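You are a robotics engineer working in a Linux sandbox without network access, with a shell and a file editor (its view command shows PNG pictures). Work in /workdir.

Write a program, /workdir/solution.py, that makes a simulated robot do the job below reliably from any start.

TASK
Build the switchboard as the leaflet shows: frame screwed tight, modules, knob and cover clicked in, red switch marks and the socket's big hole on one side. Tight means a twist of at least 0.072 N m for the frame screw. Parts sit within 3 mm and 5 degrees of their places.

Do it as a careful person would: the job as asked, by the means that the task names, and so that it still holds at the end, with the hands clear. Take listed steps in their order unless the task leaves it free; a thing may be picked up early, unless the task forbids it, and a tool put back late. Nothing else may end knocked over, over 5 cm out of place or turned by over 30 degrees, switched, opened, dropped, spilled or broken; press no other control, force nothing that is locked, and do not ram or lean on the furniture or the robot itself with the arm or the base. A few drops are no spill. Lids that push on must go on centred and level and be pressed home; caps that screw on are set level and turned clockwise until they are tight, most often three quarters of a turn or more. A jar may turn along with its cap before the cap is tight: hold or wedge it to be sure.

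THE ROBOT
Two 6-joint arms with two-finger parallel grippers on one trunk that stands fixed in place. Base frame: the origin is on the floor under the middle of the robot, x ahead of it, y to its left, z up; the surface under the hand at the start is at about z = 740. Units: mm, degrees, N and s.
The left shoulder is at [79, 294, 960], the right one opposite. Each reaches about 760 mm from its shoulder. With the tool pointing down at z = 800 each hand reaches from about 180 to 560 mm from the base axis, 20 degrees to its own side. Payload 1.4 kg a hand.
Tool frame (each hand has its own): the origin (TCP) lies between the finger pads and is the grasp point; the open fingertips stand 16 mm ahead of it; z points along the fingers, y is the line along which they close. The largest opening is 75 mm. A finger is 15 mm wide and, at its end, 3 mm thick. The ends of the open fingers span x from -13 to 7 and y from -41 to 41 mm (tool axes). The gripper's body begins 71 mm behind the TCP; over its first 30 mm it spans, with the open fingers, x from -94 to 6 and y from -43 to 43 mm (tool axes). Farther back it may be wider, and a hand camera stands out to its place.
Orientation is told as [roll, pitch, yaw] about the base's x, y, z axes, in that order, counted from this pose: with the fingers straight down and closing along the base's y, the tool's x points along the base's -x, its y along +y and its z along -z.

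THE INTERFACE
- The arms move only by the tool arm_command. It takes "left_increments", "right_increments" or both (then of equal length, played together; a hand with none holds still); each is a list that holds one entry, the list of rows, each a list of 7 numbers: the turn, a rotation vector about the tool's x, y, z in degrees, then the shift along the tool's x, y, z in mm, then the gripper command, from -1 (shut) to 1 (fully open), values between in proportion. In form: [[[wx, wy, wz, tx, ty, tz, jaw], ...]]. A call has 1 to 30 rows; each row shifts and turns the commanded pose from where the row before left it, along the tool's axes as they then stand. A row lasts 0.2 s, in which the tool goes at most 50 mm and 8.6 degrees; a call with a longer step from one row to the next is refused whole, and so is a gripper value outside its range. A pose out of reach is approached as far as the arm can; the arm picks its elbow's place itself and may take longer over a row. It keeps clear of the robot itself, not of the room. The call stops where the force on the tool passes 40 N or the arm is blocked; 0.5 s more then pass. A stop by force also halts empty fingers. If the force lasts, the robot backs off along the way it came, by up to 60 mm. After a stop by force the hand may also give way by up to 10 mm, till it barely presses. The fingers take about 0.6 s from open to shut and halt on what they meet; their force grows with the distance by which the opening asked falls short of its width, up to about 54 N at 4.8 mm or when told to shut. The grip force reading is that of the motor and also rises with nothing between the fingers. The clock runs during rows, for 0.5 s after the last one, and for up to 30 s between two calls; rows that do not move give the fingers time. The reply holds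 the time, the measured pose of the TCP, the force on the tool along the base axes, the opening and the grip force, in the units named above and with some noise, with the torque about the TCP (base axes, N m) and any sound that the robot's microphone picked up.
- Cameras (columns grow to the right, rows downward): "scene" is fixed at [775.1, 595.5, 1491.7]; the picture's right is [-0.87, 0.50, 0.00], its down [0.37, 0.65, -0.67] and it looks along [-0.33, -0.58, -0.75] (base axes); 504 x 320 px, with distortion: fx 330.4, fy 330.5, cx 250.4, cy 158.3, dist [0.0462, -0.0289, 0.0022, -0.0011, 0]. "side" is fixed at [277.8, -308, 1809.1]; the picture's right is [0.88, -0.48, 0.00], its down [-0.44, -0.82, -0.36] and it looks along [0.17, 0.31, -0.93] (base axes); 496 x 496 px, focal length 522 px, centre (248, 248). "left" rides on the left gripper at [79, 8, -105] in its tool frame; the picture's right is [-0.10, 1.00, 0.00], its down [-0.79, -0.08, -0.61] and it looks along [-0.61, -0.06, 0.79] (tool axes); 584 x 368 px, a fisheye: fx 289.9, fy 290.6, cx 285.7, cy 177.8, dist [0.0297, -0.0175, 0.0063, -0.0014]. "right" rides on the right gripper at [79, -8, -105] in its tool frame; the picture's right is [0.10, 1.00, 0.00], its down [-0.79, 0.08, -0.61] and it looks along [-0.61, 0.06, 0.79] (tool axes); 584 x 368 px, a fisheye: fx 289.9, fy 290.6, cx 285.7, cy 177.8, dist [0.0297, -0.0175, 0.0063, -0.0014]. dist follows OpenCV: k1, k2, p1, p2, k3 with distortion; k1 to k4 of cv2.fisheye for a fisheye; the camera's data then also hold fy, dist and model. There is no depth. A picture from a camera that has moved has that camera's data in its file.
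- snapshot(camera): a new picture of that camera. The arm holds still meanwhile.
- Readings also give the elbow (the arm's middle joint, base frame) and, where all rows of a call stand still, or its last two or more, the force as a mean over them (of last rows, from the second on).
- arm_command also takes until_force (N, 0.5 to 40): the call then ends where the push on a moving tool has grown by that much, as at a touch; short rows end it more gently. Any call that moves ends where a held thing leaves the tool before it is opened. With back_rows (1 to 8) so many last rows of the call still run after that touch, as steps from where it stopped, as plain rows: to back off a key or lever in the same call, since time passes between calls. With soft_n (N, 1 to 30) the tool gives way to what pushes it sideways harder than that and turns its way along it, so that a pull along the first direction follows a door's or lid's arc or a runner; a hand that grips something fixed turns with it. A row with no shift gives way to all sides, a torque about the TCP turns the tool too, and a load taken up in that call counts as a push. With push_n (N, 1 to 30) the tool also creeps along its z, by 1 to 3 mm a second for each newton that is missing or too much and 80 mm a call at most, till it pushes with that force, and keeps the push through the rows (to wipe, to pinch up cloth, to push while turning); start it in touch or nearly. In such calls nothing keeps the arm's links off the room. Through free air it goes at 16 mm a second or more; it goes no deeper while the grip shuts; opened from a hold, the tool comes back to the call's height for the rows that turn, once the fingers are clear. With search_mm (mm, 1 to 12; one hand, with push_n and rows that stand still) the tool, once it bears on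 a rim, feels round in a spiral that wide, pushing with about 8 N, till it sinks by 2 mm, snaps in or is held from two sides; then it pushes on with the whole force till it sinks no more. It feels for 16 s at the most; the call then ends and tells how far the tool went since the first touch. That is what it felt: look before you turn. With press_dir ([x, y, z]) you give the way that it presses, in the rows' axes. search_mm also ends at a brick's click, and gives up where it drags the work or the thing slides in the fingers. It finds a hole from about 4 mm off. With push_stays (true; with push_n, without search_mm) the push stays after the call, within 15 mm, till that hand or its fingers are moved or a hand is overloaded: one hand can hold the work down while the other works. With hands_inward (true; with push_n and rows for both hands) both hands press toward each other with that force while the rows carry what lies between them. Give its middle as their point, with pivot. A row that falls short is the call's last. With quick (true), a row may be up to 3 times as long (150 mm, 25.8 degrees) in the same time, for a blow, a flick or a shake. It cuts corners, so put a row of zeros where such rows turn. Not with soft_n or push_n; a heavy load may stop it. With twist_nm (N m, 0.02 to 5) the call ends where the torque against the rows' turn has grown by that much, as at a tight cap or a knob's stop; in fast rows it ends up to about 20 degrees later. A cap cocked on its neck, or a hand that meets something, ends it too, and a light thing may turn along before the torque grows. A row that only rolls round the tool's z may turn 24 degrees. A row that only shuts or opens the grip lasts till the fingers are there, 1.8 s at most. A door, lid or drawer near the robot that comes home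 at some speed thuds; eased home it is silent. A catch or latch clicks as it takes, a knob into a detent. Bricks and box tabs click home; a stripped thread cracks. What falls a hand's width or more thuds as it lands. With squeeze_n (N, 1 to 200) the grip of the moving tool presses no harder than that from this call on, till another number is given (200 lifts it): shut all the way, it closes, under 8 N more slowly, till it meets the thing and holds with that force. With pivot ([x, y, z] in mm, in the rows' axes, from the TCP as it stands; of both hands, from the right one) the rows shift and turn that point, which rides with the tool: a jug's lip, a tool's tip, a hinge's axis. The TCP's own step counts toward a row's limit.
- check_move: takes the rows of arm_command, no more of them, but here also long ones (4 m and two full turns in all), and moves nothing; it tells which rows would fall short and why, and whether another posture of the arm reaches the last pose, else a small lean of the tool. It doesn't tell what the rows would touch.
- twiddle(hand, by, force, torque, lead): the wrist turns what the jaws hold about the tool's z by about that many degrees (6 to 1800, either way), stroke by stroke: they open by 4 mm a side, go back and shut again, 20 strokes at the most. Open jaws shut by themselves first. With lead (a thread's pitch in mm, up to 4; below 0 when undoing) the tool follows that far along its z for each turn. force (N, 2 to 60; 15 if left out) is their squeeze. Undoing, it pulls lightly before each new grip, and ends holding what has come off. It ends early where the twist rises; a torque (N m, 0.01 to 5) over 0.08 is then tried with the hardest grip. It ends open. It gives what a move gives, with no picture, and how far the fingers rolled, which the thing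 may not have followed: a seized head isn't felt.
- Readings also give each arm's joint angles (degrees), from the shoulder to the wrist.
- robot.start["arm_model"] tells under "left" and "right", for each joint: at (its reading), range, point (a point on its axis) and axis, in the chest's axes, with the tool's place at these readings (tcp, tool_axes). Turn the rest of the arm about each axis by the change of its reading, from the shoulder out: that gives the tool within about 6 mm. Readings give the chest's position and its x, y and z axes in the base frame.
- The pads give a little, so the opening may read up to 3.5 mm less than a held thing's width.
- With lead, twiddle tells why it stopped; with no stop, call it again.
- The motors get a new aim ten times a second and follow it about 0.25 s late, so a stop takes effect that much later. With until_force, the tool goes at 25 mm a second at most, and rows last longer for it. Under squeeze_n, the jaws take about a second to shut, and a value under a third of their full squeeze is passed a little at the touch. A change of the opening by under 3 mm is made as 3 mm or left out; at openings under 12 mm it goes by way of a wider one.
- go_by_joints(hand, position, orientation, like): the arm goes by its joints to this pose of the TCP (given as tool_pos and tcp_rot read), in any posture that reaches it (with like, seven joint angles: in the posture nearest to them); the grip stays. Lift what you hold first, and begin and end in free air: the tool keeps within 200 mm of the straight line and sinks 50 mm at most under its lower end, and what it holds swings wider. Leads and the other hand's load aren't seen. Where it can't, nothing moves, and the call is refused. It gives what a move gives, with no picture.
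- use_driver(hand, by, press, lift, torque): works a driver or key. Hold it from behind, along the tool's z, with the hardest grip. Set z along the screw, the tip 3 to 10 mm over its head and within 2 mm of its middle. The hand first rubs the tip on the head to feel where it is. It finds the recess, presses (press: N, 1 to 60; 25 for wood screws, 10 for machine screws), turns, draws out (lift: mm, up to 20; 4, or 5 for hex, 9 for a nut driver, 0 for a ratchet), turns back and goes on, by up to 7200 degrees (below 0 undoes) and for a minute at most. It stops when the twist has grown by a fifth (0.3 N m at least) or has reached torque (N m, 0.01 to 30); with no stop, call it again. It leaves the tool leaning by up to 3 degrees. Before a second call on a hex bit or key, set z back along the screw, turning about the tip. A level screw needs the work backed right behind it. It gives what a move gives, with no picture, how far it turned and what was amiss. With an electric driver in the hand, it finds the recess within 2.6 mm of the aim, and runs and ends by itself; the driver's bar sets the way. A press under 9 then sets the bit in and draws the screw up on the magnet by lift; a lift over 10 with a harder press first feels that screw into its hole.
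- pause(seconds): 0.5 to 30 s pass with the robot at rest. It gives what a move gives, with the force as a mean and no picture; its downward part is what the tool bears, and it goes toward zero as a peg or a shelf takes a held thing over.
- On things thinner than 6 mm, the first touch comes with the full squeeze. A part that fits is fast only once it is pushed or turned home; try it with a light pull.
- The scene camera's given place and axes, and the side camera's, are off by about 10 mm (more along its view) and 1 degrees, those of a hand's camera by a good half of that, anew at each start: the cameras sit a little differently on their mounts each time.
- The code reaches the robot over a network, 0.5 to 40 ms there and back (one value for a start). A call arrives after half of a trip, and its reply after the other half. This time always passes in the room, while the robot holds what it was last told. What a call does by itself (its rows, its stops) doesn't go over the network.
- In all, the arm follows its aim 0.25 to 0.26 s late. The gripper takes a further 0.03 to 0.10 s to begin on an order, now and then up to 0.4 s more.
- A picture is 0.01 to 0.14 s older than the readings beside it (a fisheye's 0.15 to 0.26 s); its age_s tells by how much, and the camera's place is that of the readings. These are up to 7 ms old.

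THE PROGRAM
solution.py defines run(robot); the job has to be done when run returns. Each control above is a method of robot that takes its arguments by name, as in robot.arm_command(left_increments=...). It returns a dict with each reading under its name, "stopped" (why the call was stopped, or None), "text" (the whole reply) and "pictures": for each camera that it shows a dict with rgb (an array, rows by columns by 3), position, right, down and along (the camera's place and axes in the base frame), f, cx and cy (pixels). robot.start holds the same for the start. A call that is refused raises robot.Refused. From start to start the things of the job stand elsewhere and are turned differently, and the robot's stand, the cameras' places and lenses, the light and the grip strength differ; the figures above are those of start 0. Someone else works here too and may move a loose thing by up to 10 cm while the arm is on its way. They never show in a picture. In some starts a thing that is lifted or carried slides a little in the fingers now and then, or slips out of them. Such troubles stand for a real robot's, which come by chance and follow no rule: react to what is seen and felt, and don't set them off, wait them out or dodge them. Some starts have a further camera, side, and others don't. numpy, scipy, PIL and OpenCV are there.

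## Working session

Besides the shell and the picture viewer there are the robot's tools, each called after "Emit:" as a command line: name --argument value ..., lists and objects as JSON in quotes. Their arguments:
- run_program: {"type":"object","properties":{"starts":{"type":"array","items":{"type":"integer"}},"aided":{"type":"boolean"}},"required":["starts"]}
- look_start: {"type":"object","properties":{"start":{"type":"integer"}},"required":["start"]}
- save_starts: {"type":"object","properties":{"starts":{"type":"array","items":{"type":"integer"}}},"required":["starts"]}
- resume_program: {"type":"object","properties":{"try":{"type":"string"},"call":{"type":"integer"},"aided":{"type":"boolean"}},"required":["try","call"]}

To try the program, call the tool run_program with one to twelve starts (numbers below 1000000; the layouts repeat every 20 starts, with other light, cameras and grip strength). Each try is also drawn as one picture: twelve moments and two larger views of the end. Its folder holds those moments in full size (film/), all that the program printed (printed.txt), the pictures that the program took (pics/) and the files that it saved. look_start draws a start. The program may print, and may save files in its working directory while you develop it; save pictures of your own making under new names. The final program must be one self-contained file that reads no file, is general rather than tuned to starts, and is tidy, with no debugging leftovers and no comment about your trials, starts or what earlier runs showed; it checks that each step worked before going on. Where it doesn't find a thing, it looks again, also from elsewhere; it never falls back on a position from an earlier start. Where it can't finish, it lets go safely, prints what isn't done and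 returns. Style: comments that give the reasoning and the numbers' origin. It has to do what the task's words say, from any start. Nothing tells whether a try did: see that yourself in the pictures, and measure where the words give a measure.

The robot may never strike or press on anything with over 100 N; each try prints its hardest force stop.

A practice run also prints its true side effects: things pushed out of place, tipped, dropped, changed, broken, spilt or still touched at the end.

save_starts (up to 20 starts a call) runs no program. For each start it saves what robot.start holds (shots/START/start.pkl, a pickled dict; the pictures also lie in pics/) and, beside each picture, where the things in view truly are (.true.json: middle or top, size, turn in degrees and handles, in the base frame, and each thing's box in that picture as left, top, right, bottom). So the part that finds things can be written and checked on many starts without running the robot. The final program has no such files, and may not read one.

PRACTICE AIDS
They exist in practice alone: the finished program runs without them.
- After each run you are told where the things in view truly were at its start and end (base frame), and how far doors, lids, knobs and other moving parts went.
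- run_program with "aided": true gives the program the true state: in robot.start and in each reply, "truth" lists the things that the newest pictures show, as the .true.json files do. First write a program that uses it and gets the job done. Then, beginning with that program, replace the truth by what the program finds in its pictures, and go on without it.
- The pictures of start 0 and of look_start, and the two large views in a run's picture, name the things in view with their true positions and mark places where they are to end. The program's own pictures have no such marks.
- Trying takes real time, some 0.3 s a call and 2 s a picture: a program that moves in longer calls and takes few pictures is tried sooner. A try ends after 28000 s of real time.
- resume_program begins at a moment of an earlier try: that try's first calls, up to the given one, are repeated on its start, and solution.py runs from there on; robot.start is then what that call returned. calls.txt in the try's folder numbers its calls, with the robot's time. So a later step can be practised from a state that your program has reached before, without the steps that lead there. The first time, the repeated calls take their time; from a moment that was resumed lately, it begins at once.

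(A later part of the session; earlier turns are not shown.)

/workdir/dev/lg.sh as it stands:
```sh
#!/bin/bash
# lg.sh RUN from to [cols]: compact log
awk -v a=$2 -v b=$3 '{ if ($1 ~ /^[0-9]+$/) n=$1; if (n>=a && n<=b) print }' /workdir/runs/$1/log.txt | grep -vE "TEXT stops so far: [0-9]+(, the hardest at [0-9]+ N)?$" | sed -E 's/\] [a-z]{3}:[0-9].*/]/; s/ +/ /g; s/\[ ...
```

```bash
cd /workdir; dev/lg.sh 024_start2 0 9999 120 | grep -E -B1 "^ F |RESULT|TEXT|Trouble" | grep -v "^--"
```

```text
699 l 6 [467.3 -25.1 802.4] lag [-21.4 10.8 -25.4] F [1.6 -1.2 6.9] w 23.2 
 F 6 true [470.0, -25.0, 802.0] yaw -90.0 tilt 0 z [784.0, 819.0]
701 l 5 [466.4 -25.1 800.4] lag [-29.7 17.8 -40.2] F [2.6 -1.5 9.5] w 23.2 
 F 10 true [470.0, -25.0, 800.0] yaw -90.0 tilt 0 z [783.0, 818.0]
703 l 4 [466.4 -25. 799.6] lag [-35.7 22.5 -52.2] F [-2.4 1.9 12.] w 23.2 
 F 13 true [470.0, -25.0, 800.0] yaw -90.0 tilt 0 z [783.0, 818.0]
719 l 7 [467.8 -24.7 813.3] lag [-16.4 8.1 -27.2] F [0.1 1.5 5.2] w 0.0 
 F 6 true [469.0, -25.0, 798.0] yaw -90.0 tilt 3 z [779.0, 816.0]
721 l 5 [467.1 -24.5 809.8] lag [-25.2 14.8 -42.5] F [-1.2 2.2 9.7] w 0.0 
 F 10 true [470.0, -25.0, 795.0] yaw -90.0 tilt 4 z [777.0, 814.0]
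723 l 5 [466.9 -24.4 808.] lag [-34.3 21.6 -59.4] F [-0.8 -0.1 15.1] w 0.0 
 F 14 true [470.0, -25.0, 795.0] yaw -90.0 tilt 4 z [776.0, 814.0]
725 l 4 [467.2 -23.9 807.] lag [-41.3 26.1 -70.9] F [-1.1 0.9 18.6] w 0.0 
 F 17 true [470.0, -25.0, 795.0] yaw -90.0 tilt 4 z [776.0, 814.0]
727 l 4 [467. -24.2 805.2] lag [-47.5 30.6 -80.9] F [-3.7 2.3 20.9] w 0.0 
 F 20 true [470.0, -25.0, 793.0] yaw -90.0 tilt 4 z [774.0, 812.0]
729 l 4 [466.3 -23.5 802.5] lag [-53.2 34.6 -90.4] F [-3.7 1.8 23.2] w 0.0 
 F 23 true [470.0, -25.0, 792.0] yaw -90.0 tilt 4 z [773.0, 811.0]
731 TEXT heard: snap
731 l 4 [466.5 -22. 796.5] lag [-59.7 37.7 -97.2] F [-3.5 2.4 26.3] w 0.0 
 F 26 true [471.0, -25.0, 789.0] yaw -90.0 tilt 0 z [772.0, 806.0]
736 LOOK left [0.7 -0.4 -0.3 0.1 0. 0.1]
RESULT switch True
776 l 7 [466.5 -50.4 805.6] lag [-25.2 11.1 -30.2] F [1.1 1.5 6.8] w 23.2 
 F 6 true [470.0, -50.0, 802.0] yaw -90.0 tilt 1 z [784.0, 820.0]
778 l 5 [465.6 -50.1 800.3] lag [-35.8 19.6 -43.4] F [-0.6 -0.2 7.9] w 23.2 
 F 10 true [470.0, -50.0, 798.0] yaw -90.0 tilt 1 z [780.0, 816.0]
780 l 5 [465.3 -50.2 799.] lag [-43.1 25.8 -59.2] F [-0.8 -0.1 13.9] w 23.2 
 F 13 true [470.0, -50.0, 797.0] yaw -90.0 tilt 1 z [780.0, 815.0]
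796 l 7 [469.3 -50.1 811.3] lag [-18. 12.7 -29.6] F [-0.7 -0.1 5.7] w 0.0 
 F 6 true [470.0, -50.0, 796.0] yaw -90.0 tilt 1 z [778.0, 814.0]
798 l 6 [468.2 -50.7 809.4] lag [-27.9 20.7 -48.3] F [-2.8 1.8 10.1] w 0.0 
 F 10 true [470.0, -50.0, 795.0] yaw -90.0 tilt 2 z [777.0, 813.0]
800 l 5 [467.5 -51.1 806.7] lag [-37.6 29.3 -64.1] F [-2.8 2.2 13.7] w 0.0 
 F 14 true [470.0, -50.0, 794.0] yaw -90.0 tilt 3 z [775.0, 812.0]
802 l 5 [467.3 -50.5 803.] lag [-44.6 35. -74.8] F [-1. 0.8 17.] w 0.0 
 F 17 true [470.0, -50.0, 790.0] yaw -90.0 tilt 3 z [772.0, 809.0]
804 l 5 [468.5 -50.1 801.] lag [-52.7 40.3 -87.9] F [-3. 1.7 20.6] w 0.0 
 F 20 true [470.0, -50.0, 789.0] yaw -90.0 tilt 0 z [772.0, 806.0]
806 l 5 [467.1 -48.9 798.5] lag [-59.3 44.5 -98.5] F [-2.6 1.2 24.8] w 0.0 
 F 23 true [470.0, -50.0, 789.0] yaw -90.0 tilt 0 z [772.0, 806.0]
808 TEXT stopped in row 4 (left hand): the arm was blocked (hand on something outside); the commanded pose is now the me
808 l 4 [471.4 -50.6 805.4] lag [-69.5 50.4 -118.7] F [1.2 -1.4 4.] w 0.0 
 F 26 true [471.0, -50.0, 789.0] yaw -90.0 tilt 0 z [772.0, 806.0]
812 LOOK left [0.4 -0.3 0.1 0. -0. 0.]
RESULT switch False
```

```bash
cd /workdir && ls -la . src dev && wc -l src/*.py
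```

```text
.:
total 5848
drwxr-xr-x  8 agent agent    4096 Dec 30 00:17 .
drwxr-xr-x 22 root  root     4096 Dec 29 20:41 ..
-rwxr-xr-x  1 agent agent     120 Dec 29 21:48 b.sh
-rwxr-xr-x  1 agent agent     174 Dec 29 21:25 build.sh
drwxr-xr-x  2 agent agent    4096 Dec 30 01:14 dev
-rw-r--r--  1 agent agent 1028716 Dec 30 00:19 m.png
-rw-r--r--  1 agent agent  395587 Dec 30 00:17 m1.png
-rw-r--r--  1 agent agent 4425270 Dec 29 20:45 m_side.png
-rw-r--r--  1 agent agent     981 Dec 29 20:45 peek.py
drwxr-xr-x  2 agent agent    4096 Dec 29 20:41 pics
drwxr-xr-x 43 agent agent    4096 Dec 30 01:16 runs
drwxr-xr-x 22 agent agent    4096 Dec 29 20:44 shots
-rw-r--r--  1 agent agent   77048 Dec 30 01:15 solution.py
drwxr-xr-x  2 agent agent    4096 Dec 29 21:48 src
drwxr-xr-x  3 agent agent    4096 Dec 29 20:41 start0

dev:
total 272900
drwxr-xr-x 2 agent agent      4096 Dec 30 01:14 .
drwxr-xr-x 8 agent agent      4096 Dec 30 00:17 ..
-rw-r--r-- 1 agent agent       502 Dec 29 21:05 a4.py
-rw-r--r-- 1 agent agent       813 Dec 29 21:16 a5.py
-rw-r--r-- 1 agent agent      1802 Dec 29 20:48 base.py
-rw-r--r-- 1 agent agent      1742 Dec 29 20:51 base2.py
-rw-r--r-- 1 agent agent      1274 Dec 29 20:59 c1.py
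-rw-r--r-- 1 agent agent    564273 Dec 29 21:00 cams.pkl
-rw-r--r-- 1 agent agent      5574 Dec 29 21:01 d1.py
-rw-r--r-- 1 agent agent      2064 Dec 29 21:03 d2.py
-rw-r--r-- 1 agent agent      1811 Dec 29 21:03 dims.pkl
-rw-r--r-- 1 agent agent      1568 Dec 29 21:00 e1.py
-rw-r--r-- 1 agent agent       319 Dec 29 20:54 f1.py
-rw-r--r-- 1 agent agent      1198 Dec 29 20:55 f2.py
-rw-r--r-- 1 agent agent       941 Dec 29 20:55 f3.py
-rw-r--r-- 1 agent agent      4248 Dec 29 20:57 f4.py
-rw-r--r-- 1 agent agent      2433 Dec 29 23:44 fake.py
-rw-r--r-- 1 agent agent      7487 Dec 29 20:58 fingers.pkl
-rw-r--r-- 1 agent agent     10841 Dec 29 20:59 fit.py
-rw-r--r-- 1 agent agent       649 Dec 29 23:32 k1.py
-rw-r--r-- 1 agent agent      1002 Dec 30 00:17 k2.py
-rw-r--r-- 1 agent agent      1968 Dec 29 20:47 kin.py
-rw-r--r-- 1 agent agent       530 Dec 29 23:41 leaf.py
-rwxr-xr-x 1 agent agent       406 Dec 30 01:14 lg.sh
-rw-r--r-- 1 agent agent     71462 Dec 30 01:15 lib.py
-rw-r--r-- 1 agent agent 278555710 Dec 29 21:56 loc.pkl
-rw-r--r-- 1 agent agent       667 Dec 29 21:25 m1.py
-rw-r--r-- 1 agent agent       714 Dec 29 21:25 m2.py
-rw-r--r-- 1 agent agent       705 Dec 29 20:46 mont.py
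-rw-r--r-- 1 agent agent      1898 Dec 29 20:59 parts.py
-rw-r--r-- 1 agent agent       809 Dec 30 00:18 pk.py
-rw-r--r-- 1 agent agent       665 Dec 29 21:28 s1.py
-rw-r--r-- 1 agent agent       880 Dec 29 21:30 s2.py
-rw-r--r-- 1 agent agent      1963 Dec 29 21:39 s3.py
-rw-r--r-- 1 agent agent      2158 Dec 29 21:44 s3d.py
-rw-r--r-- 1 agent agent      1327 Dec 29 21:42 s4.py
-rw-r--r-- 1 agent agent      4531 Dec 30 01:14 shim.py
-rw-r--r-- 1 agent agent       723 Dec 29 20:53 show.py
-rw-r--r-- 1 agent agent      1087 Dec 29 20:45 t1.py
-rw-r--r-- 1 agent agent      1315 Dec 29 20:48 t2.py
-rw-r--r-- 1 agent agent      2013 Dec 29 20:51 t3.py
-rw-r--r-- 1 agent agent      1377 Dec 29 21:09 t4.py
-rw-r--r-- 1 agent agent      1220 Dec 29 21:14 t5.py
-rw-r--r-- 1 agent agent       726 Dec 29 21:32 t6.py
-rw-r--r-- 1 agent agent      1039 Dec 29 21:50 v.py
-rw-r--r-- 1 agent agent      4140 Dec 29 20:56 vis.py
-rw-r--r-- 1 agent agent       664 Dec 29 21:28 viz.py
-rw-r--r-- 1 agent agent       865 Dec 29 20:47 w1.py
-rw-r--r-- 1 agent agent      1134 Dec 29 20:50 w2.py
-rw-r--r-- 1 agent agent      1055 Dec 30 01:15 x.py
-rw-r--r-- 1 agent agent       890 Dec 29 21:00 z1.py
-rw-r--r-- 1 agent agent       536 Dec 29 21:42 z2.py
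-rw-r--r-- 1 agent agent       379 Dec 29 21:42 z3.py
-rw-r--r-- 1 agent agent      1333 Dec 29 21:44 z4.py
-rw-r--r-- 1 agent agent      1309 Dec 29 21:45 z5.py
-rw-r--r-- 1 agent agent       398 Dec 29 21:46 z6.py
-rw-r--r-- 1 agent agent       773 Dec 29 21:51 z7.py
-rw-r--r-- 1 agent agent       702 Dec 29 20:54 zoom.py

src:
total 88
drwxr-xr-x 2 agent agent  4096 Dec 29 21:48 .
drwxr-xr-x 8 agent agent  4096 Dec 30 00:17 ..
-rw-r--r-- 1 agent agent  2128 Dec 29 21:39 10_base.py
-rw-r--r-- 1 agent agent 11635 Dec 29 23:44 20_shapes.py
-rw-r--r-- 1 agent agent 14732 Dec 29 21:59 30_pictures.py
-rw-r--r-- 1 agent agent  9810 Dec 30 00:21 40_arm.py
-rw-r--r-- 1 agent agent 17679 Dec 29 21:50 50_scene.py
-rw-r--r-- 1 agent agent 15478 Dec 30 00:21 60_job.py
   83 src/10_base.py
  211 src/20_shapes.py
  282 src/30_pictures.py
  210 src/40_arm.py
  338 src/50_scene.py
  355 src/60_job.py
 1479 total
```

```bash
cd /workdir && cat src/10_base.py src/20_shapes.py src/40_arm.py
```

```text
"""Build the switchboard of the leaflet with two soft arms and their hand cameras."""
from collections import namedtuple
from itertools import product

import cv2
import numpy as np
from scipy.spatial import ConvexHull
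from scipy.spatial.transform import Rotation


class Trouble(Exception):
    """A step did not work out; the text says what was seen or felt."""


# ----------------------------------------------------------------------------
# Poses: 4 x 4 matrices, in mm and degrees
# ----------------------------------------------------------------------------

FINGERS_DOWN = np.diag([-1.0, 1.0, -1.0])  # the tool's axes at roll = pitch = yaw = 0


def turn(degrees):
    """The rotation matrix of a rotation vector."""
    return cv2.Rodrigues(np.radians(np.asarray(degrees, float)))[0]


def angles(matrix):
    """The rotation vector of a rotation matrix."""
    return Rotation.from_matrix(matrix).as_rotvec(degrees=True)


def pose(place=(0, 0, 0), axes=None):
    result = np.eye(4)
    result[:3, 3] = place
    if axes is not None:
        result[:3, :3] = axes
    return result


def upright(x, y, z, yaw=0.0):
    return pose((x, y, z), turn((0, 0, yaw)))


def inverse(frame):
    return pose(-frame[:3, :3].T @ frame[:3, 3], frame[:3, :3].T)


def apply(frame, points):
    return np.asarray(points, float) @ frame[:3, :3].T + frame[:3, 3]


def moved(frame, step):
    """The frame after a shift and a turn (six numbers) along its own axes."""
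    return frame @ pose(step[:3], turn(step[3:]))


def between(start, end):
    """The step that moved() needs to get from start to end."""
    step = inverse(start) @ end
    return np.r_[step[:3, 3], angles(step[:3, :3])]


def raised(frame, height):
    return pose((0, 0, height)) @ frame


def yaw_of(frame):
    return float(np.degrees(np.arctan2(frame[1, 0], frame[0, 0])))


def tilt_of(frame):
    return float(np.degrees(np.arccos(np.clip(frame[2, 2], -1, 1))))


def norm(vector):
    return float(np.linalg.norm(vector))


def spread(*sigmas):
    """The covariance of independent errors."""
    return np.diag(np.square(np.array(sigmas, float)))


# ----------------------------------------------------------------------------
# The things, as boxes and upright cylinders
# ----------------------------------------------------------------------------

# Typical colours in neutral light.  Only the sense of their differences counts.
COLOURS = {
    'board': (122, 110, 102), 'teal': (102, 160, 155), 'dark': (72, 68, 70),
    'white': (245, 232, 225), 'grey': (150, 145, 145), 'red': (219, 60, 50),
    'yellow': (255, 200, 58), 'wood': (175, 132, 88), 'hole': (25, 25, 25),
    'steel': (150, 145, 135), 'core': (75, 68, 66),
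}
MATERIALS = list(COLOURS)
PALETTE = np.array(list(COLOURS.values()), float)
STEEL = MATERIALS.index('steel')  # mirrors its surroundings: may look bright or dark
BEVELLED = MATERIALS.index('teal')  # case and cover have no sharp edges
# Brightness, red against green, and yellow against blue.
OPPONENTS = np.array([[0.35, 0.45, 0.2], [1, -1, 0], [0.4, 0.4, -0.8]], np.float32)
TOP, ROUND = 2, 3  # kinds of face; 0 and 1 look along x and y


def shaded(material, face):
    """The expected colours; the light comes from above, so sides are dimmer."""
    return PALETTE[material] * np.where(face == TOP, 1, 0.6)[..., None]


class Shape:
    """A rigid thing.  Its origin is in the middle of its foot, z points up.

    boxes: (material, middle x, middle y, size x, size y, bottom, top)
    cylinders: (material, middle x, middle y, diameter, bottom, top)
    """

    def __init__(self, boxes=(), cylinders=(), pitch=1.0):
        box = np.array([b[1:] for b in boxes], float).reshape(-1, 6)
        self.low = np.c_[box[:, :2] - box[:, 2:4] / 2, box[:, 4]]
        self.high = np.c_[box[:, :2] + box[:, 2:4] / 2, box[:, 5]]
        rod = np.array([c[1:] for c in cylinders], float).reshape(-1, 5) * [1, 1, 0.5, 1, 1]
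        self.rods = rod
        self.material = np.array([MATERIALS.index(p[0]) for p in [*boxes, *cylinders]])
        self.least = np.r_[self.low, np.c_[rod[:, :2] - rod[:, 2:3], rod[:, 3]]].min(0)
        self.most = np.r_[self.high, np.c_[rod[:, :2] + rod[:, 2:3], rod[:, 4]]].max(0)
        self.pitch = pitch  # distance between the points along an edge
        edges = [*self._box_edges(), *self._rims()]
        self.points = np.vstack([points for points, _ in edges])
        self.tangents = np.vstack([tangents for _, tangents in edges])

    def _box_edges(self):
        axis = np.eye(3)
        for low, high, material in zip(self.low, self.high, self.material):
            for along in range(3):
                i, j = (along + 1) % 3, (along + 2) % 3
                places = np.arange(low[along] + 1, high[along] - 0.5, self.pitch)
                for side_i, side_j in ((0, 0), (0, 1), (1, 0), (1, 1)):
                    points = np.zeros((len(places), 3))
                    points[:, along] = places
                    points[:, i], points[:, j] = (low, high)[side_i][i], (low, high)[side_j][j]
                    out_i, out_j = (side_i - 0.5) * 0.1 * axis[i], (side_j - 0.5) * 0.1 * axis[j]
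                    a, b, c = (self.inside(points + d)
                               for d in (out_i - out_j, out_j - out_i, out_i + out_j))
                    # Where two boxes join flush, or inside the solid, there is no edge.
                    flush = (c < 0) & (np.maximum(a, b) == material) & (np.minimum(a, b) < 0)
                    buried = (a >= 0) & (b >= 0) & (c >= 0)
                    points = points[~flush & ~buried]
                    yield points, np.tile(axis[along], (len(points), 1))

    def _rims(self):
        for x, y, radius, bottom, top in self.rods:
            count = max(16, int(2 * np.pi * radius / self.pitch))
            t = np.linspace(0, 2 * np.pi, count, endpoint=False)
            for z in (top, bottom) if top - bottom > 0.5 else (top,):
                yield (np.c_[x + radius * np.cos(t), y + radius * np.sin(t), 0 * t + z],
                       np.c_[-np.sin(t), np.cos(t), 0 * t])

    def inside(self, points):
        """The material at each point, or -1."""
        rod, z = self.rods, points[:, 2:]
        in_box = ((points[:, None] > self.low) & (points[:, None] < self.high)).all(2)
        in_rod = np.linalg.norm(points[:, None, :2] - rod[:, :2], axis=2) < rod[:, 2]
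        hits = np.c_[in_box, in_rod & (z > rod[:, 3]) & (z < rod[:, 4])]
        return np.where(hits.any(1), self.material[hits.argmax(1)], -1)

    def edges(self, eye):
        """Edge points and their directions, with the cylinders' outlines from that eye."""
        points, tangents = [self.points], [self.tangents]
        for x, y, radius, bottom, top in self.rods:
            away = eye[:2] - [x, y]
            z = np.arange(bottom + 0.7, top - 0.5, self.pitch)
            for side in (-1, 1) if norm(away) > radius else ():
                t = np.arctan2(away[1], away[0]) + side * np.arccos(radius / norm(away)) + 0 * z
                points.append(np.c_[x + radius * np.cos(t), y + radius * np.sin(t), z])
                tangents.append(np.tile([0, 0, 1.0], (len(z), 1)))
        return np.vstack(points), np.vstack(tangents)

    def hit(self, eye, rays):
        """For each ray: the distance to the first face met, its material and its kind."""
        distance = np.full(len(rays), np.inf)
        material, face = np.zeros((2, len(rays)), int)
        slope = 1 / np.where(np.abs(rays) < 1e-9, 1e-9, rays)
        a, b = (self.least - eye) * slope, (self.most - eye) * slope
        leave = np.maximum(a, b).min(1)
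        near = np.flatnonzero((np.minimum(a, b).max(1) <= leave) & (leave > 0))
        if not len(near):
            return distance, material, face
        rays, slope = rays[near], slope[near]
        a, b = (self.low - eye) * slope[:, None], (self.high - eye) * slope[:, None]
        enter, leave = np.minimum(a, b).max(2), np.maximum(a, b).min(2)
        faces = np.minimum(a, b).argmax(2)
        if len(self.rods):
            rod = self.rods
            offset = eye[:2] - rod[:, :2]
            square = (rays[:, :2] ** 2).sum(1)[:, None] + 1e-12
            middle = -rays[:, :2] @ offset.T / square
            half = middle ** 2 - ((offset ** 2).sum(1) - rod[:, 2] ** 2) / square
            half = np.sign(half) * np.sqrt(np.abs(half))
            a, b = (rod[:, 3] - eye[2]) * slope[:, 2:], (rod[:, 4] - eye[2]) * slope[:, 2:]
            enter = np.c_[enter, np.maximum(middle - half, np.minimum(a, b))]
            leave = np.c_[leave, np.minimum(middle + half, np.maximum(a, b))]
            faces = np.c_[faces, np.where(np.minimum(a, b) > middle - half, TOP, ROUND)]
        enter = np.where((enter <= leave) & (enter > 0), enter, np.inf)
        first = np.arange(len(near)), enter.argmin(1)
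        distance[near], face[near] = enter[first], faces[first]
        material[near] = self.material[first[1]]
        return distance, material, face


# The sizes below were measured by fitting these shapes to hand camera pictures.
# Case, frame and cover have their length along y; the narrow slots lie toward +y.
SIDES = (-1, 1)
HOLE_Y = 147.5      # the screw holes, from the middle
BOSS_TOP = 34.0     # the frame rests on bosses and corner pads of this height
FRAME_HEIGHT = 9.6
CORE_HEIGHT = 20.0  # a module's core goes through its slot; its cap rests on the frame
CAP_TOP = 30.0
SCREW_SHANK, SCREW_TOP = 17.5, 21.5
RIBS = [112.5 - 25 * k for k in range(7)] + [-87.5]


def module(material, width=24, boxes=(), cylinders=()):
    return Shape([('core', 0, 0, 43.6, width - 2.2, 0, CORE_HEIGHT),
                  (material, 0, 0, 50, width, CORE_HEIGHT, CAP_TOP), *boxes], cylinders)


SHAPES = {
    'case': Shape(
        [('teal', 0, 0, 71, 323, 0, 3)]
        + [('teal', s * 34, 0, 4, 324, 0, 38) for s in SIDES]
        + [('teal', s * 35, 0, 2, 324, 38, 40) for s in SIDES]
        + [('teal', 0, s * 160, 71, 4, 0, 38) for s in SIDES]
        + [('teal', 0, s * 161, 71, 2, 38, 40) for s in SIDES]
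        + [('teal', s * 28, t * 150.5, 12, 19, 0, BOSS_TOP) for s in SIDES for t in SIDES],
        [('teal', 0, s * HOLE_Y, 16, 0, BOSS_TOP) for s in SIDES]
        + [('hole', 0, s * HOLE_Y, 5, BOSS_TOP, BOSS_TOP + 0.05) for s in SIDES], 1.5),
    'rails': Shape(
        [('wood', s * 41, 0, 8, 230, 0, 7.3) for s in SIDES]
        + [('wood', 0, s * 166.7, 51, 8, 0, 7.3) for s in SIDES], pitch=2),
    'frame': Shape(
        [('dark', s * 26.65, 0, 8.7, 314, 0, FRAME_HEIGHT) for s in SIDES]
        + [('dark', 0, s * 146.65, 62, 20.7, 0, FRAME_HEIGHT) for s in SIDES]
        + [('dark', 0, y, 46, 2.4, 0, FRAME_HEIGHT) for y in RIBS],
        [('hole', 0, s * HOLE_Y, 5.6, FRAME_HEIGHT, FRAME_HEIGHT + 0.05) for s in SIDES], 1.5),
    'cover': Shape(
        [('teal', s * 33.1, 0, 13.8, 332, 0, 7.8) for s in SIDES]
        + [('teal', s * 31.6, 0, 10.8, 332, 0, 10.5) for s in SIDES]
        + [('teal', 0, s * 151.85, 74, 28.3, 0, 10.5) for s in SIDES], pitch=1.5),
    'fuse': module('dark', cylinders=[('dark', 0, 0, 15.4, CAP_TOP, 33)]),
    'indicator': module('red', cylinders=[('red', 0, 0, 15.4, CAP_TOP, 32.3)]),
    'bell': module('yellow', cylinders=[('yellow', 0, 0, 15.4, CAP_TOP, 33)]),
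    # The red mark and the big hole lie toward +x.
    'switch': module('white', boxes=[('white', 0, 0, 40.5, 19, CAP_TOP, 33.5),
                                     ('red', 15.3, 0, 5.5, 14, 33.5, 33.6)]),
    'socket': module('white', 49, cylinders=[
        ('hole', x, y, diameter, CAP_TOP, CAP_TOP + 0.05)
        for x, y, diameter in ((12.5, 0, 8.5), (-8.8, 10.5, 6), (-8.8, -10.5, 6))]),
    'dimmer': module('grey', 49, cylinders=[('steel', 0, 0, 6, CAP_TOP, 40)]),
    'knob': Shape(cylinders=[('white', 0, 0, 28, 0, 14.3)]),
    'screw': Shape(cylinders=[('steel', 0, 0, 5, 0, SCREW_SHANK),
                              ('steel', 0, 0, 9, SCREW_SHANK, SCREW_TOP)], pitch=0.6),
    'block': Shape([('wood', 0, 0, 24, 64, 0, 7.4)]),
}

# The hand, measured likewise.  A finger's points are given along the tool's x, outward
# from its pad, and along the tool's z.
FINGER_TIP = np.array([4.6, 0.0, 17.0])  # lowest when the tool stands or leans forward
FINGER_OUTLINE = np.array([(-49.8, 2.15, -35.1), (-6.9, -0.35, 12.7), (4.6, 0.55, 17.0),
                           (6.9, 2.4, 14.6), (6.55, 7.46, -12.1), (6.55, 23.4, -50.3)])
# Hulls, a millimetre too large, of what the hand hides from its camera.
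FINGER_HULLS = [ConvexHull(points).equations for points in (
    [(8, -0.8, 17.5), (8, 3.6, 16.5), (-8.5, -0.8, 14), (-8.5, 3.6, 14),
     (8, 8.8, -12), (8, -0.8, -12), (-30, 8.8, -12), (-30, -0.8, -12)],
    [(8, 8.8, -12), (8, -0.8, -12), (-30, 8.8, -12), (-30, -0.8, -12), (8, 25, -50),
     (8, 27, -72), (8, -0.8, -72), (-84, 1, -72), (-84, 27, -72), (-64, 25, -50)])]
PALM_HULL = ConvexHull([(x, y, z) for x in (9, -94) for y in (-52, 52)
                        for z in (-62.5, -100)]).equations


def hand_hit(tool, width, eye, rays):
    """For each ray the distance to the hand."""
    eye, rays = apply(inverse(tool), eye), rays @ tool[:3, :3]
    distance = np.full(len(rays), np.inf)
    pieces = [(hull, side, width / 2) for hull in FINGER_HULLS for side in SIDES]
    for hull, side, outward in pieces + [(PALM_HULL, 1, 0)]:
        mirror = np.array([1, side, 1])
        rate = (rays * mirror) @ hull[:, :3].T
        gap = hull[:, :3] @ (eye * mirror - [0, outward, 0]) + hull[:, 3]
        at = -gap / np.where(np.abs(rate) < 1e-9, 1e-9, rate)
        enter = np.where(rate < 0, at, -np.inf).max(1)
        leave = np.where(rate > 0, at, np.inf).min(1)
        distance = np.where((enter <= leave) & (enter > 0), np.minimum(distance, enter), distance)
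    return distance


# ----------------------------------------------------------------------------
# The arms
# ----------------------------------------------------------------------------

JOINTS = [0, 1, 3, 4, 5, 6]  # the third of the seven entries is a fixed one
ROW_SHIFT, ROW_TURN = 48.0, 8.3  # a little under what one row may do
WIDE_OPEN = 75.0
STIFFNESS = np.array([80, 80, 80, 10, 10, 10])  # N m a radian: the force read against the lag

# What puts the true tool off its reading, and about how much of it there is.
OFFSETS, SAG, FOOT, TOOL, LOCAL = (slice(0, 6), slice(6, 9), slice(9, 15), slice(15, 21),
                                   slice(21, 27))
LOCAL_SIGMAS = (0.9, 0.9, 0.9, 0.2, 0.2, 0.2)
ERROR_SIGMAS = ((1.5, 1.5, 2, 3, 3, 3)      # the joints' zeros
                + (1, 1, 1)                 # shoulder, elbow and wrist bend under their load
                + (8, 8, 8, 0.7, 0.7, 1.5)    # the arm's foot
                + (2, 2, 2, 1, 1, 1)        # the hand on the wrist
                + LOCAL_SIGMAS)             # the rest, which holds only near the last look
LOCAL_RANGE = 150.0  # mm; a degree of turn counts as 3 mm


def hand_axes(lean, yaw=0.0):
    """Tool axes with the fingers leaning that far forward, then turned about the vertical."""
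    return turn((0, 0, yaw)) @ turn((0, -lean, 0)) @ FINGERS_DOWN


class Chain:
    """An arm's kinematics, from the model that the robot gives."""

    def __init__(self, start, name):
        model = start['arm_model'][name]
        chest = pose(start['chest position'], np.array(start['chest axes']).T)
        self.given = np.array(model['at'])[JOINTS]
        self.low, self.high = np.array(model['range'])[JOINTS].T
        self.points = apply(chest, model['point'])[JOINTS]
        axes = (np.array(model['axis']) @ chest[:3, :3].T)[JOINTS]
        self.axes = axes / np.linalg.norm(axes, axis=1)[:, None]
        tool_axes = Rotation.from_matrix(np.array(model['tool_axes']).T).as_matrix()
        self.tool = chest @ pose(model['tcp'], tool_axes)

    def forward(self, joints):
        """The tool's pose, and its shift (mm) and turn for a degree of each joint."""
        frame, points, axes = np.eye(4), [], []
        for point, axis, angle in zip(self.points, self.axes, joints - self.given):
            points.append(apply(frame, point))
            axes.append(frame[:3, :3] @ axis)
            rotation = turn(axis * angle)
            frame = frame @ pose(point - rotation @ point, rotation)
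        tool = frame @ self.tool
        return tool, np.c_[np.radians(np.cross(axes, tool[:3, 3] - points)), axes].T

    def solve(self, goal, joints, forward=None):
        """Joint angles for a pose by damped least squares, and the mm they miss it by."""
        weight = np.array([1, 1, 1, 3, 3, 3.0])
        for _ in range(60):
            tool, gains = (forward or self.forward)(joints)
            miss = np.r_[goal[:3, 3] - tool[:3, 3], angles(goal[:3, :3] @ tool[:3, :3].T)] * weight
            if norm(miss) < 0.02:
                break
            gains = gains * weight[:, None]
            step = gains.T @ np.linalg.solve(gains @ gains.T + 0.01 * np.eye(6), miss)
            joints = np.clip(joints + step * min(1, 15 / np.abs(step).max()), self.low, self.high)
        return joints, norm(miss)


class Arm:
    """One arm.  Its methods take and give true poses; what is off in the readings is learnt
    from the hand camera and kept in error."""

    def __init__(self, robot, name):
        self.robot, self.name = robot, name
        self.side = 1 if name == 'left' else -1
        self.chain = Chain(robot.start, name)
        self.error = np.zeros(len(ERROR_SIGMAS))
        self.jaw = 1.0
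        self.held = None
        self.parked = False
        self.take(robot.start)
        self.aim = self.reading      # the commanded pose, which the soft arm trails
        self.looked_at = self.reading
        self.given_mount = inverse(self.reading) @ Picture(robot.start['pictures'][name]).pose
        self.mount = self.given_mount

    def take(self, reply):
        def value(key):
            return np.array(reply[f'{self.name}_{key}'], float)

        axes = Rotation.from_euler('xyz', value('tcp_rot'), degrees=True).as_matrix()
        self.reading = pose(value('tool_pos'), axes @ FINGERS_DOWN)
        self.joints = self.chain.solve(self.reading, value('joint angles')[JOINTS])[0]
        self.width, self.force = float(value('grip_width')), value('force')
        self.reply = reply
        return reply

    # -- from joint readings to the true pose and back

    def nearness(self, reading):
        """How much of the local error, as last seen, still holds at that reading."""
        step = between(self.looked_at, reading)
        return np.exp(-(norm(step[:3]) + 3 * norm(step[3:])) / LOCAL_RANGE)

    def forward(self, joints, error=None):
        error = self.error if error is None else error
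        reading, gains = self.chain.forward(joints)
        true_joints = joints + error[OFFSETS]
        true_joints[1:4] -= error[SAG] * gains[2, 1:4] / 7  # 7 mm a degree: a lever of 400 mm
        tool, gains = self.chain.forward(true_joints)
        foot = pose(self.chain.points[0])
        tool = moved(foot, error[FOOT]) @ inverse(foot) @ tool
        return moved(tool, error[TOOL] + error[LOCAL] * self.nearness(reading)), gains

    @property
    def pose(self):
        return self.forward(self.joints)[0]

    def camera_gains(self):
        """How the camera's pose changes with each number in error."""
        camera = self.pose @ self.mount
        return np.stack([
            between(camera, self.forward(self.joints, self.error + 0.01 * step)[0] @ self.mount)
            for step in np.eye(len(self.error))], 1) / 0.01

    def joints_for(self, goal):
        """The joint readings at that true pose, or None if it is out of easy reach."""
        bearing = np.degrees(np.arctan2(*(goal[:3, 3] - self.chain.points[0])[1::-1]))
        guess = np.array([-self.side * bearing, 45, 80, 45, 90, 0])
        joints, miss = self.chain.solve(goal, guess, self.forward)
        room = np.minimum(joints - self.chain.low, self.chain.high - joints)
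        return joints if miss < 0.1 and room.min() > 2 else None

    def reading_for(self, goal):
        joints = self.joints_for(goal)
        if joints is None:
            raise Trouble(f'the {self.name} arm does not reach {goal[:3, 3].round().tolist()}')
        return self.chain.forward(joints)[0]

    # -- moving

    def send(self, aims, **options):
        """Command these poses, one a row."""
        for first in range(0, len(aims), 30):
            rows = []
            for aim in aims[first:first + 30]:
                step = between(self.aim, aim).round(1)  # the robot takes tenths
                rows.append([*step[3:].tolist(), *step[:3].tolist(), self.jaw])
                self.aim = moved(self.aim, step)
            self.take(self.robot.arm_command(**{f'{self.name}_increments': [rows]}, **options))
            if self.reply['stopped']:  # a stop sets the aim to where the tool is
                self.aim = self.reading
                break
        return self.reply

    @staticmethod
    def line(start, end, pace):
        """Poses from start to end, eased at both ends and about pace mm apart."""
        shift, twist = end[:3, 3] - start[:3, 3], between(start, end)[3:]
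        count = int(np.ceil(max(1, norm(shift) / min(pace, ROW_SHIFT / 1.5),
                                1.5 * norm(twist) / ROW_TURN)))
        t = np.arange(1, count + 1) / count
        return [pose(start[:3, 3] + s * shift, start[:3, :3] @ turn(s * twist))
                for s in t * t * (3 - 2 * t)]

    def move(self, *goals, pace=32.0, **options):
        """Go through these poses.  Friction leaves the tool up to 5 mm short."""
        aims = [self.aim]
        for goal in goals:
            aims += self.line(aims[-1], self.reading_for(goal), pace)
        return self.send(aims[1:], **options)

    def nudge(self, goal, pace=5.0, **options):
        """Go a short way to goal.  The aim keeps its lead, which friction will need again."""
        aim = self.reading_for(goal) @ inverse(self.reading) @ self.aim
        return self.send(self.line(self.aim, aim, pace), **options)

    def sweep(self, goals, **options):
        """Go through poses that lie no more than a row apart."""
        aims = [self.reading_for(goal) for goal in goals]
        return self.send(self.line(self.aim, aims[0], 5) + aims[1:], **options)

    @property
    def lead(self):
        """How far the aim lies under the tool: up to 6 mm on the way down, more at a touch."""
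        return self.reading[2, 3] - self.aim[2, 3]

    def pushing(self, aim, force, point):
        """That aim, led on so that the soft joints put this force on a point of the tool."""
        joints = self.chain.solve(aim, self.joints)[0]
        tool, gains = self.forward(self.joints)
        moment = np.cross(tool[:3, :3] @ point, force)
        torques = (np.degrees(np.dot(force, gains[:3])) + moment @ gains[3:]) / 1000
        return self.chain.forward(joints + np.degrees(torques / STIFFNESS))[0]

    def open_to(self, width):
        """Set the opening for the rows to come."""
        self.jaw = float(np.clip(2 * width / WIDE_OPEN - 1, -1, 1))

    def grip(self, width, **options):
        self.open_to(width)
        return self.send([self.aim] * 3, **options)

    def rest(self):
        """Stand still for a moment: a picture is up to a quarter of a second old."""
        return self.send([self.aim])

    def picture(self):
        picture = Picture(self.robot.snapshot(camera=self.name)['pictures'][self.name])
        picture.pose, picture.mount, picture.width = self.pose @ self.mount, self.mount, self.width
        return picture
```

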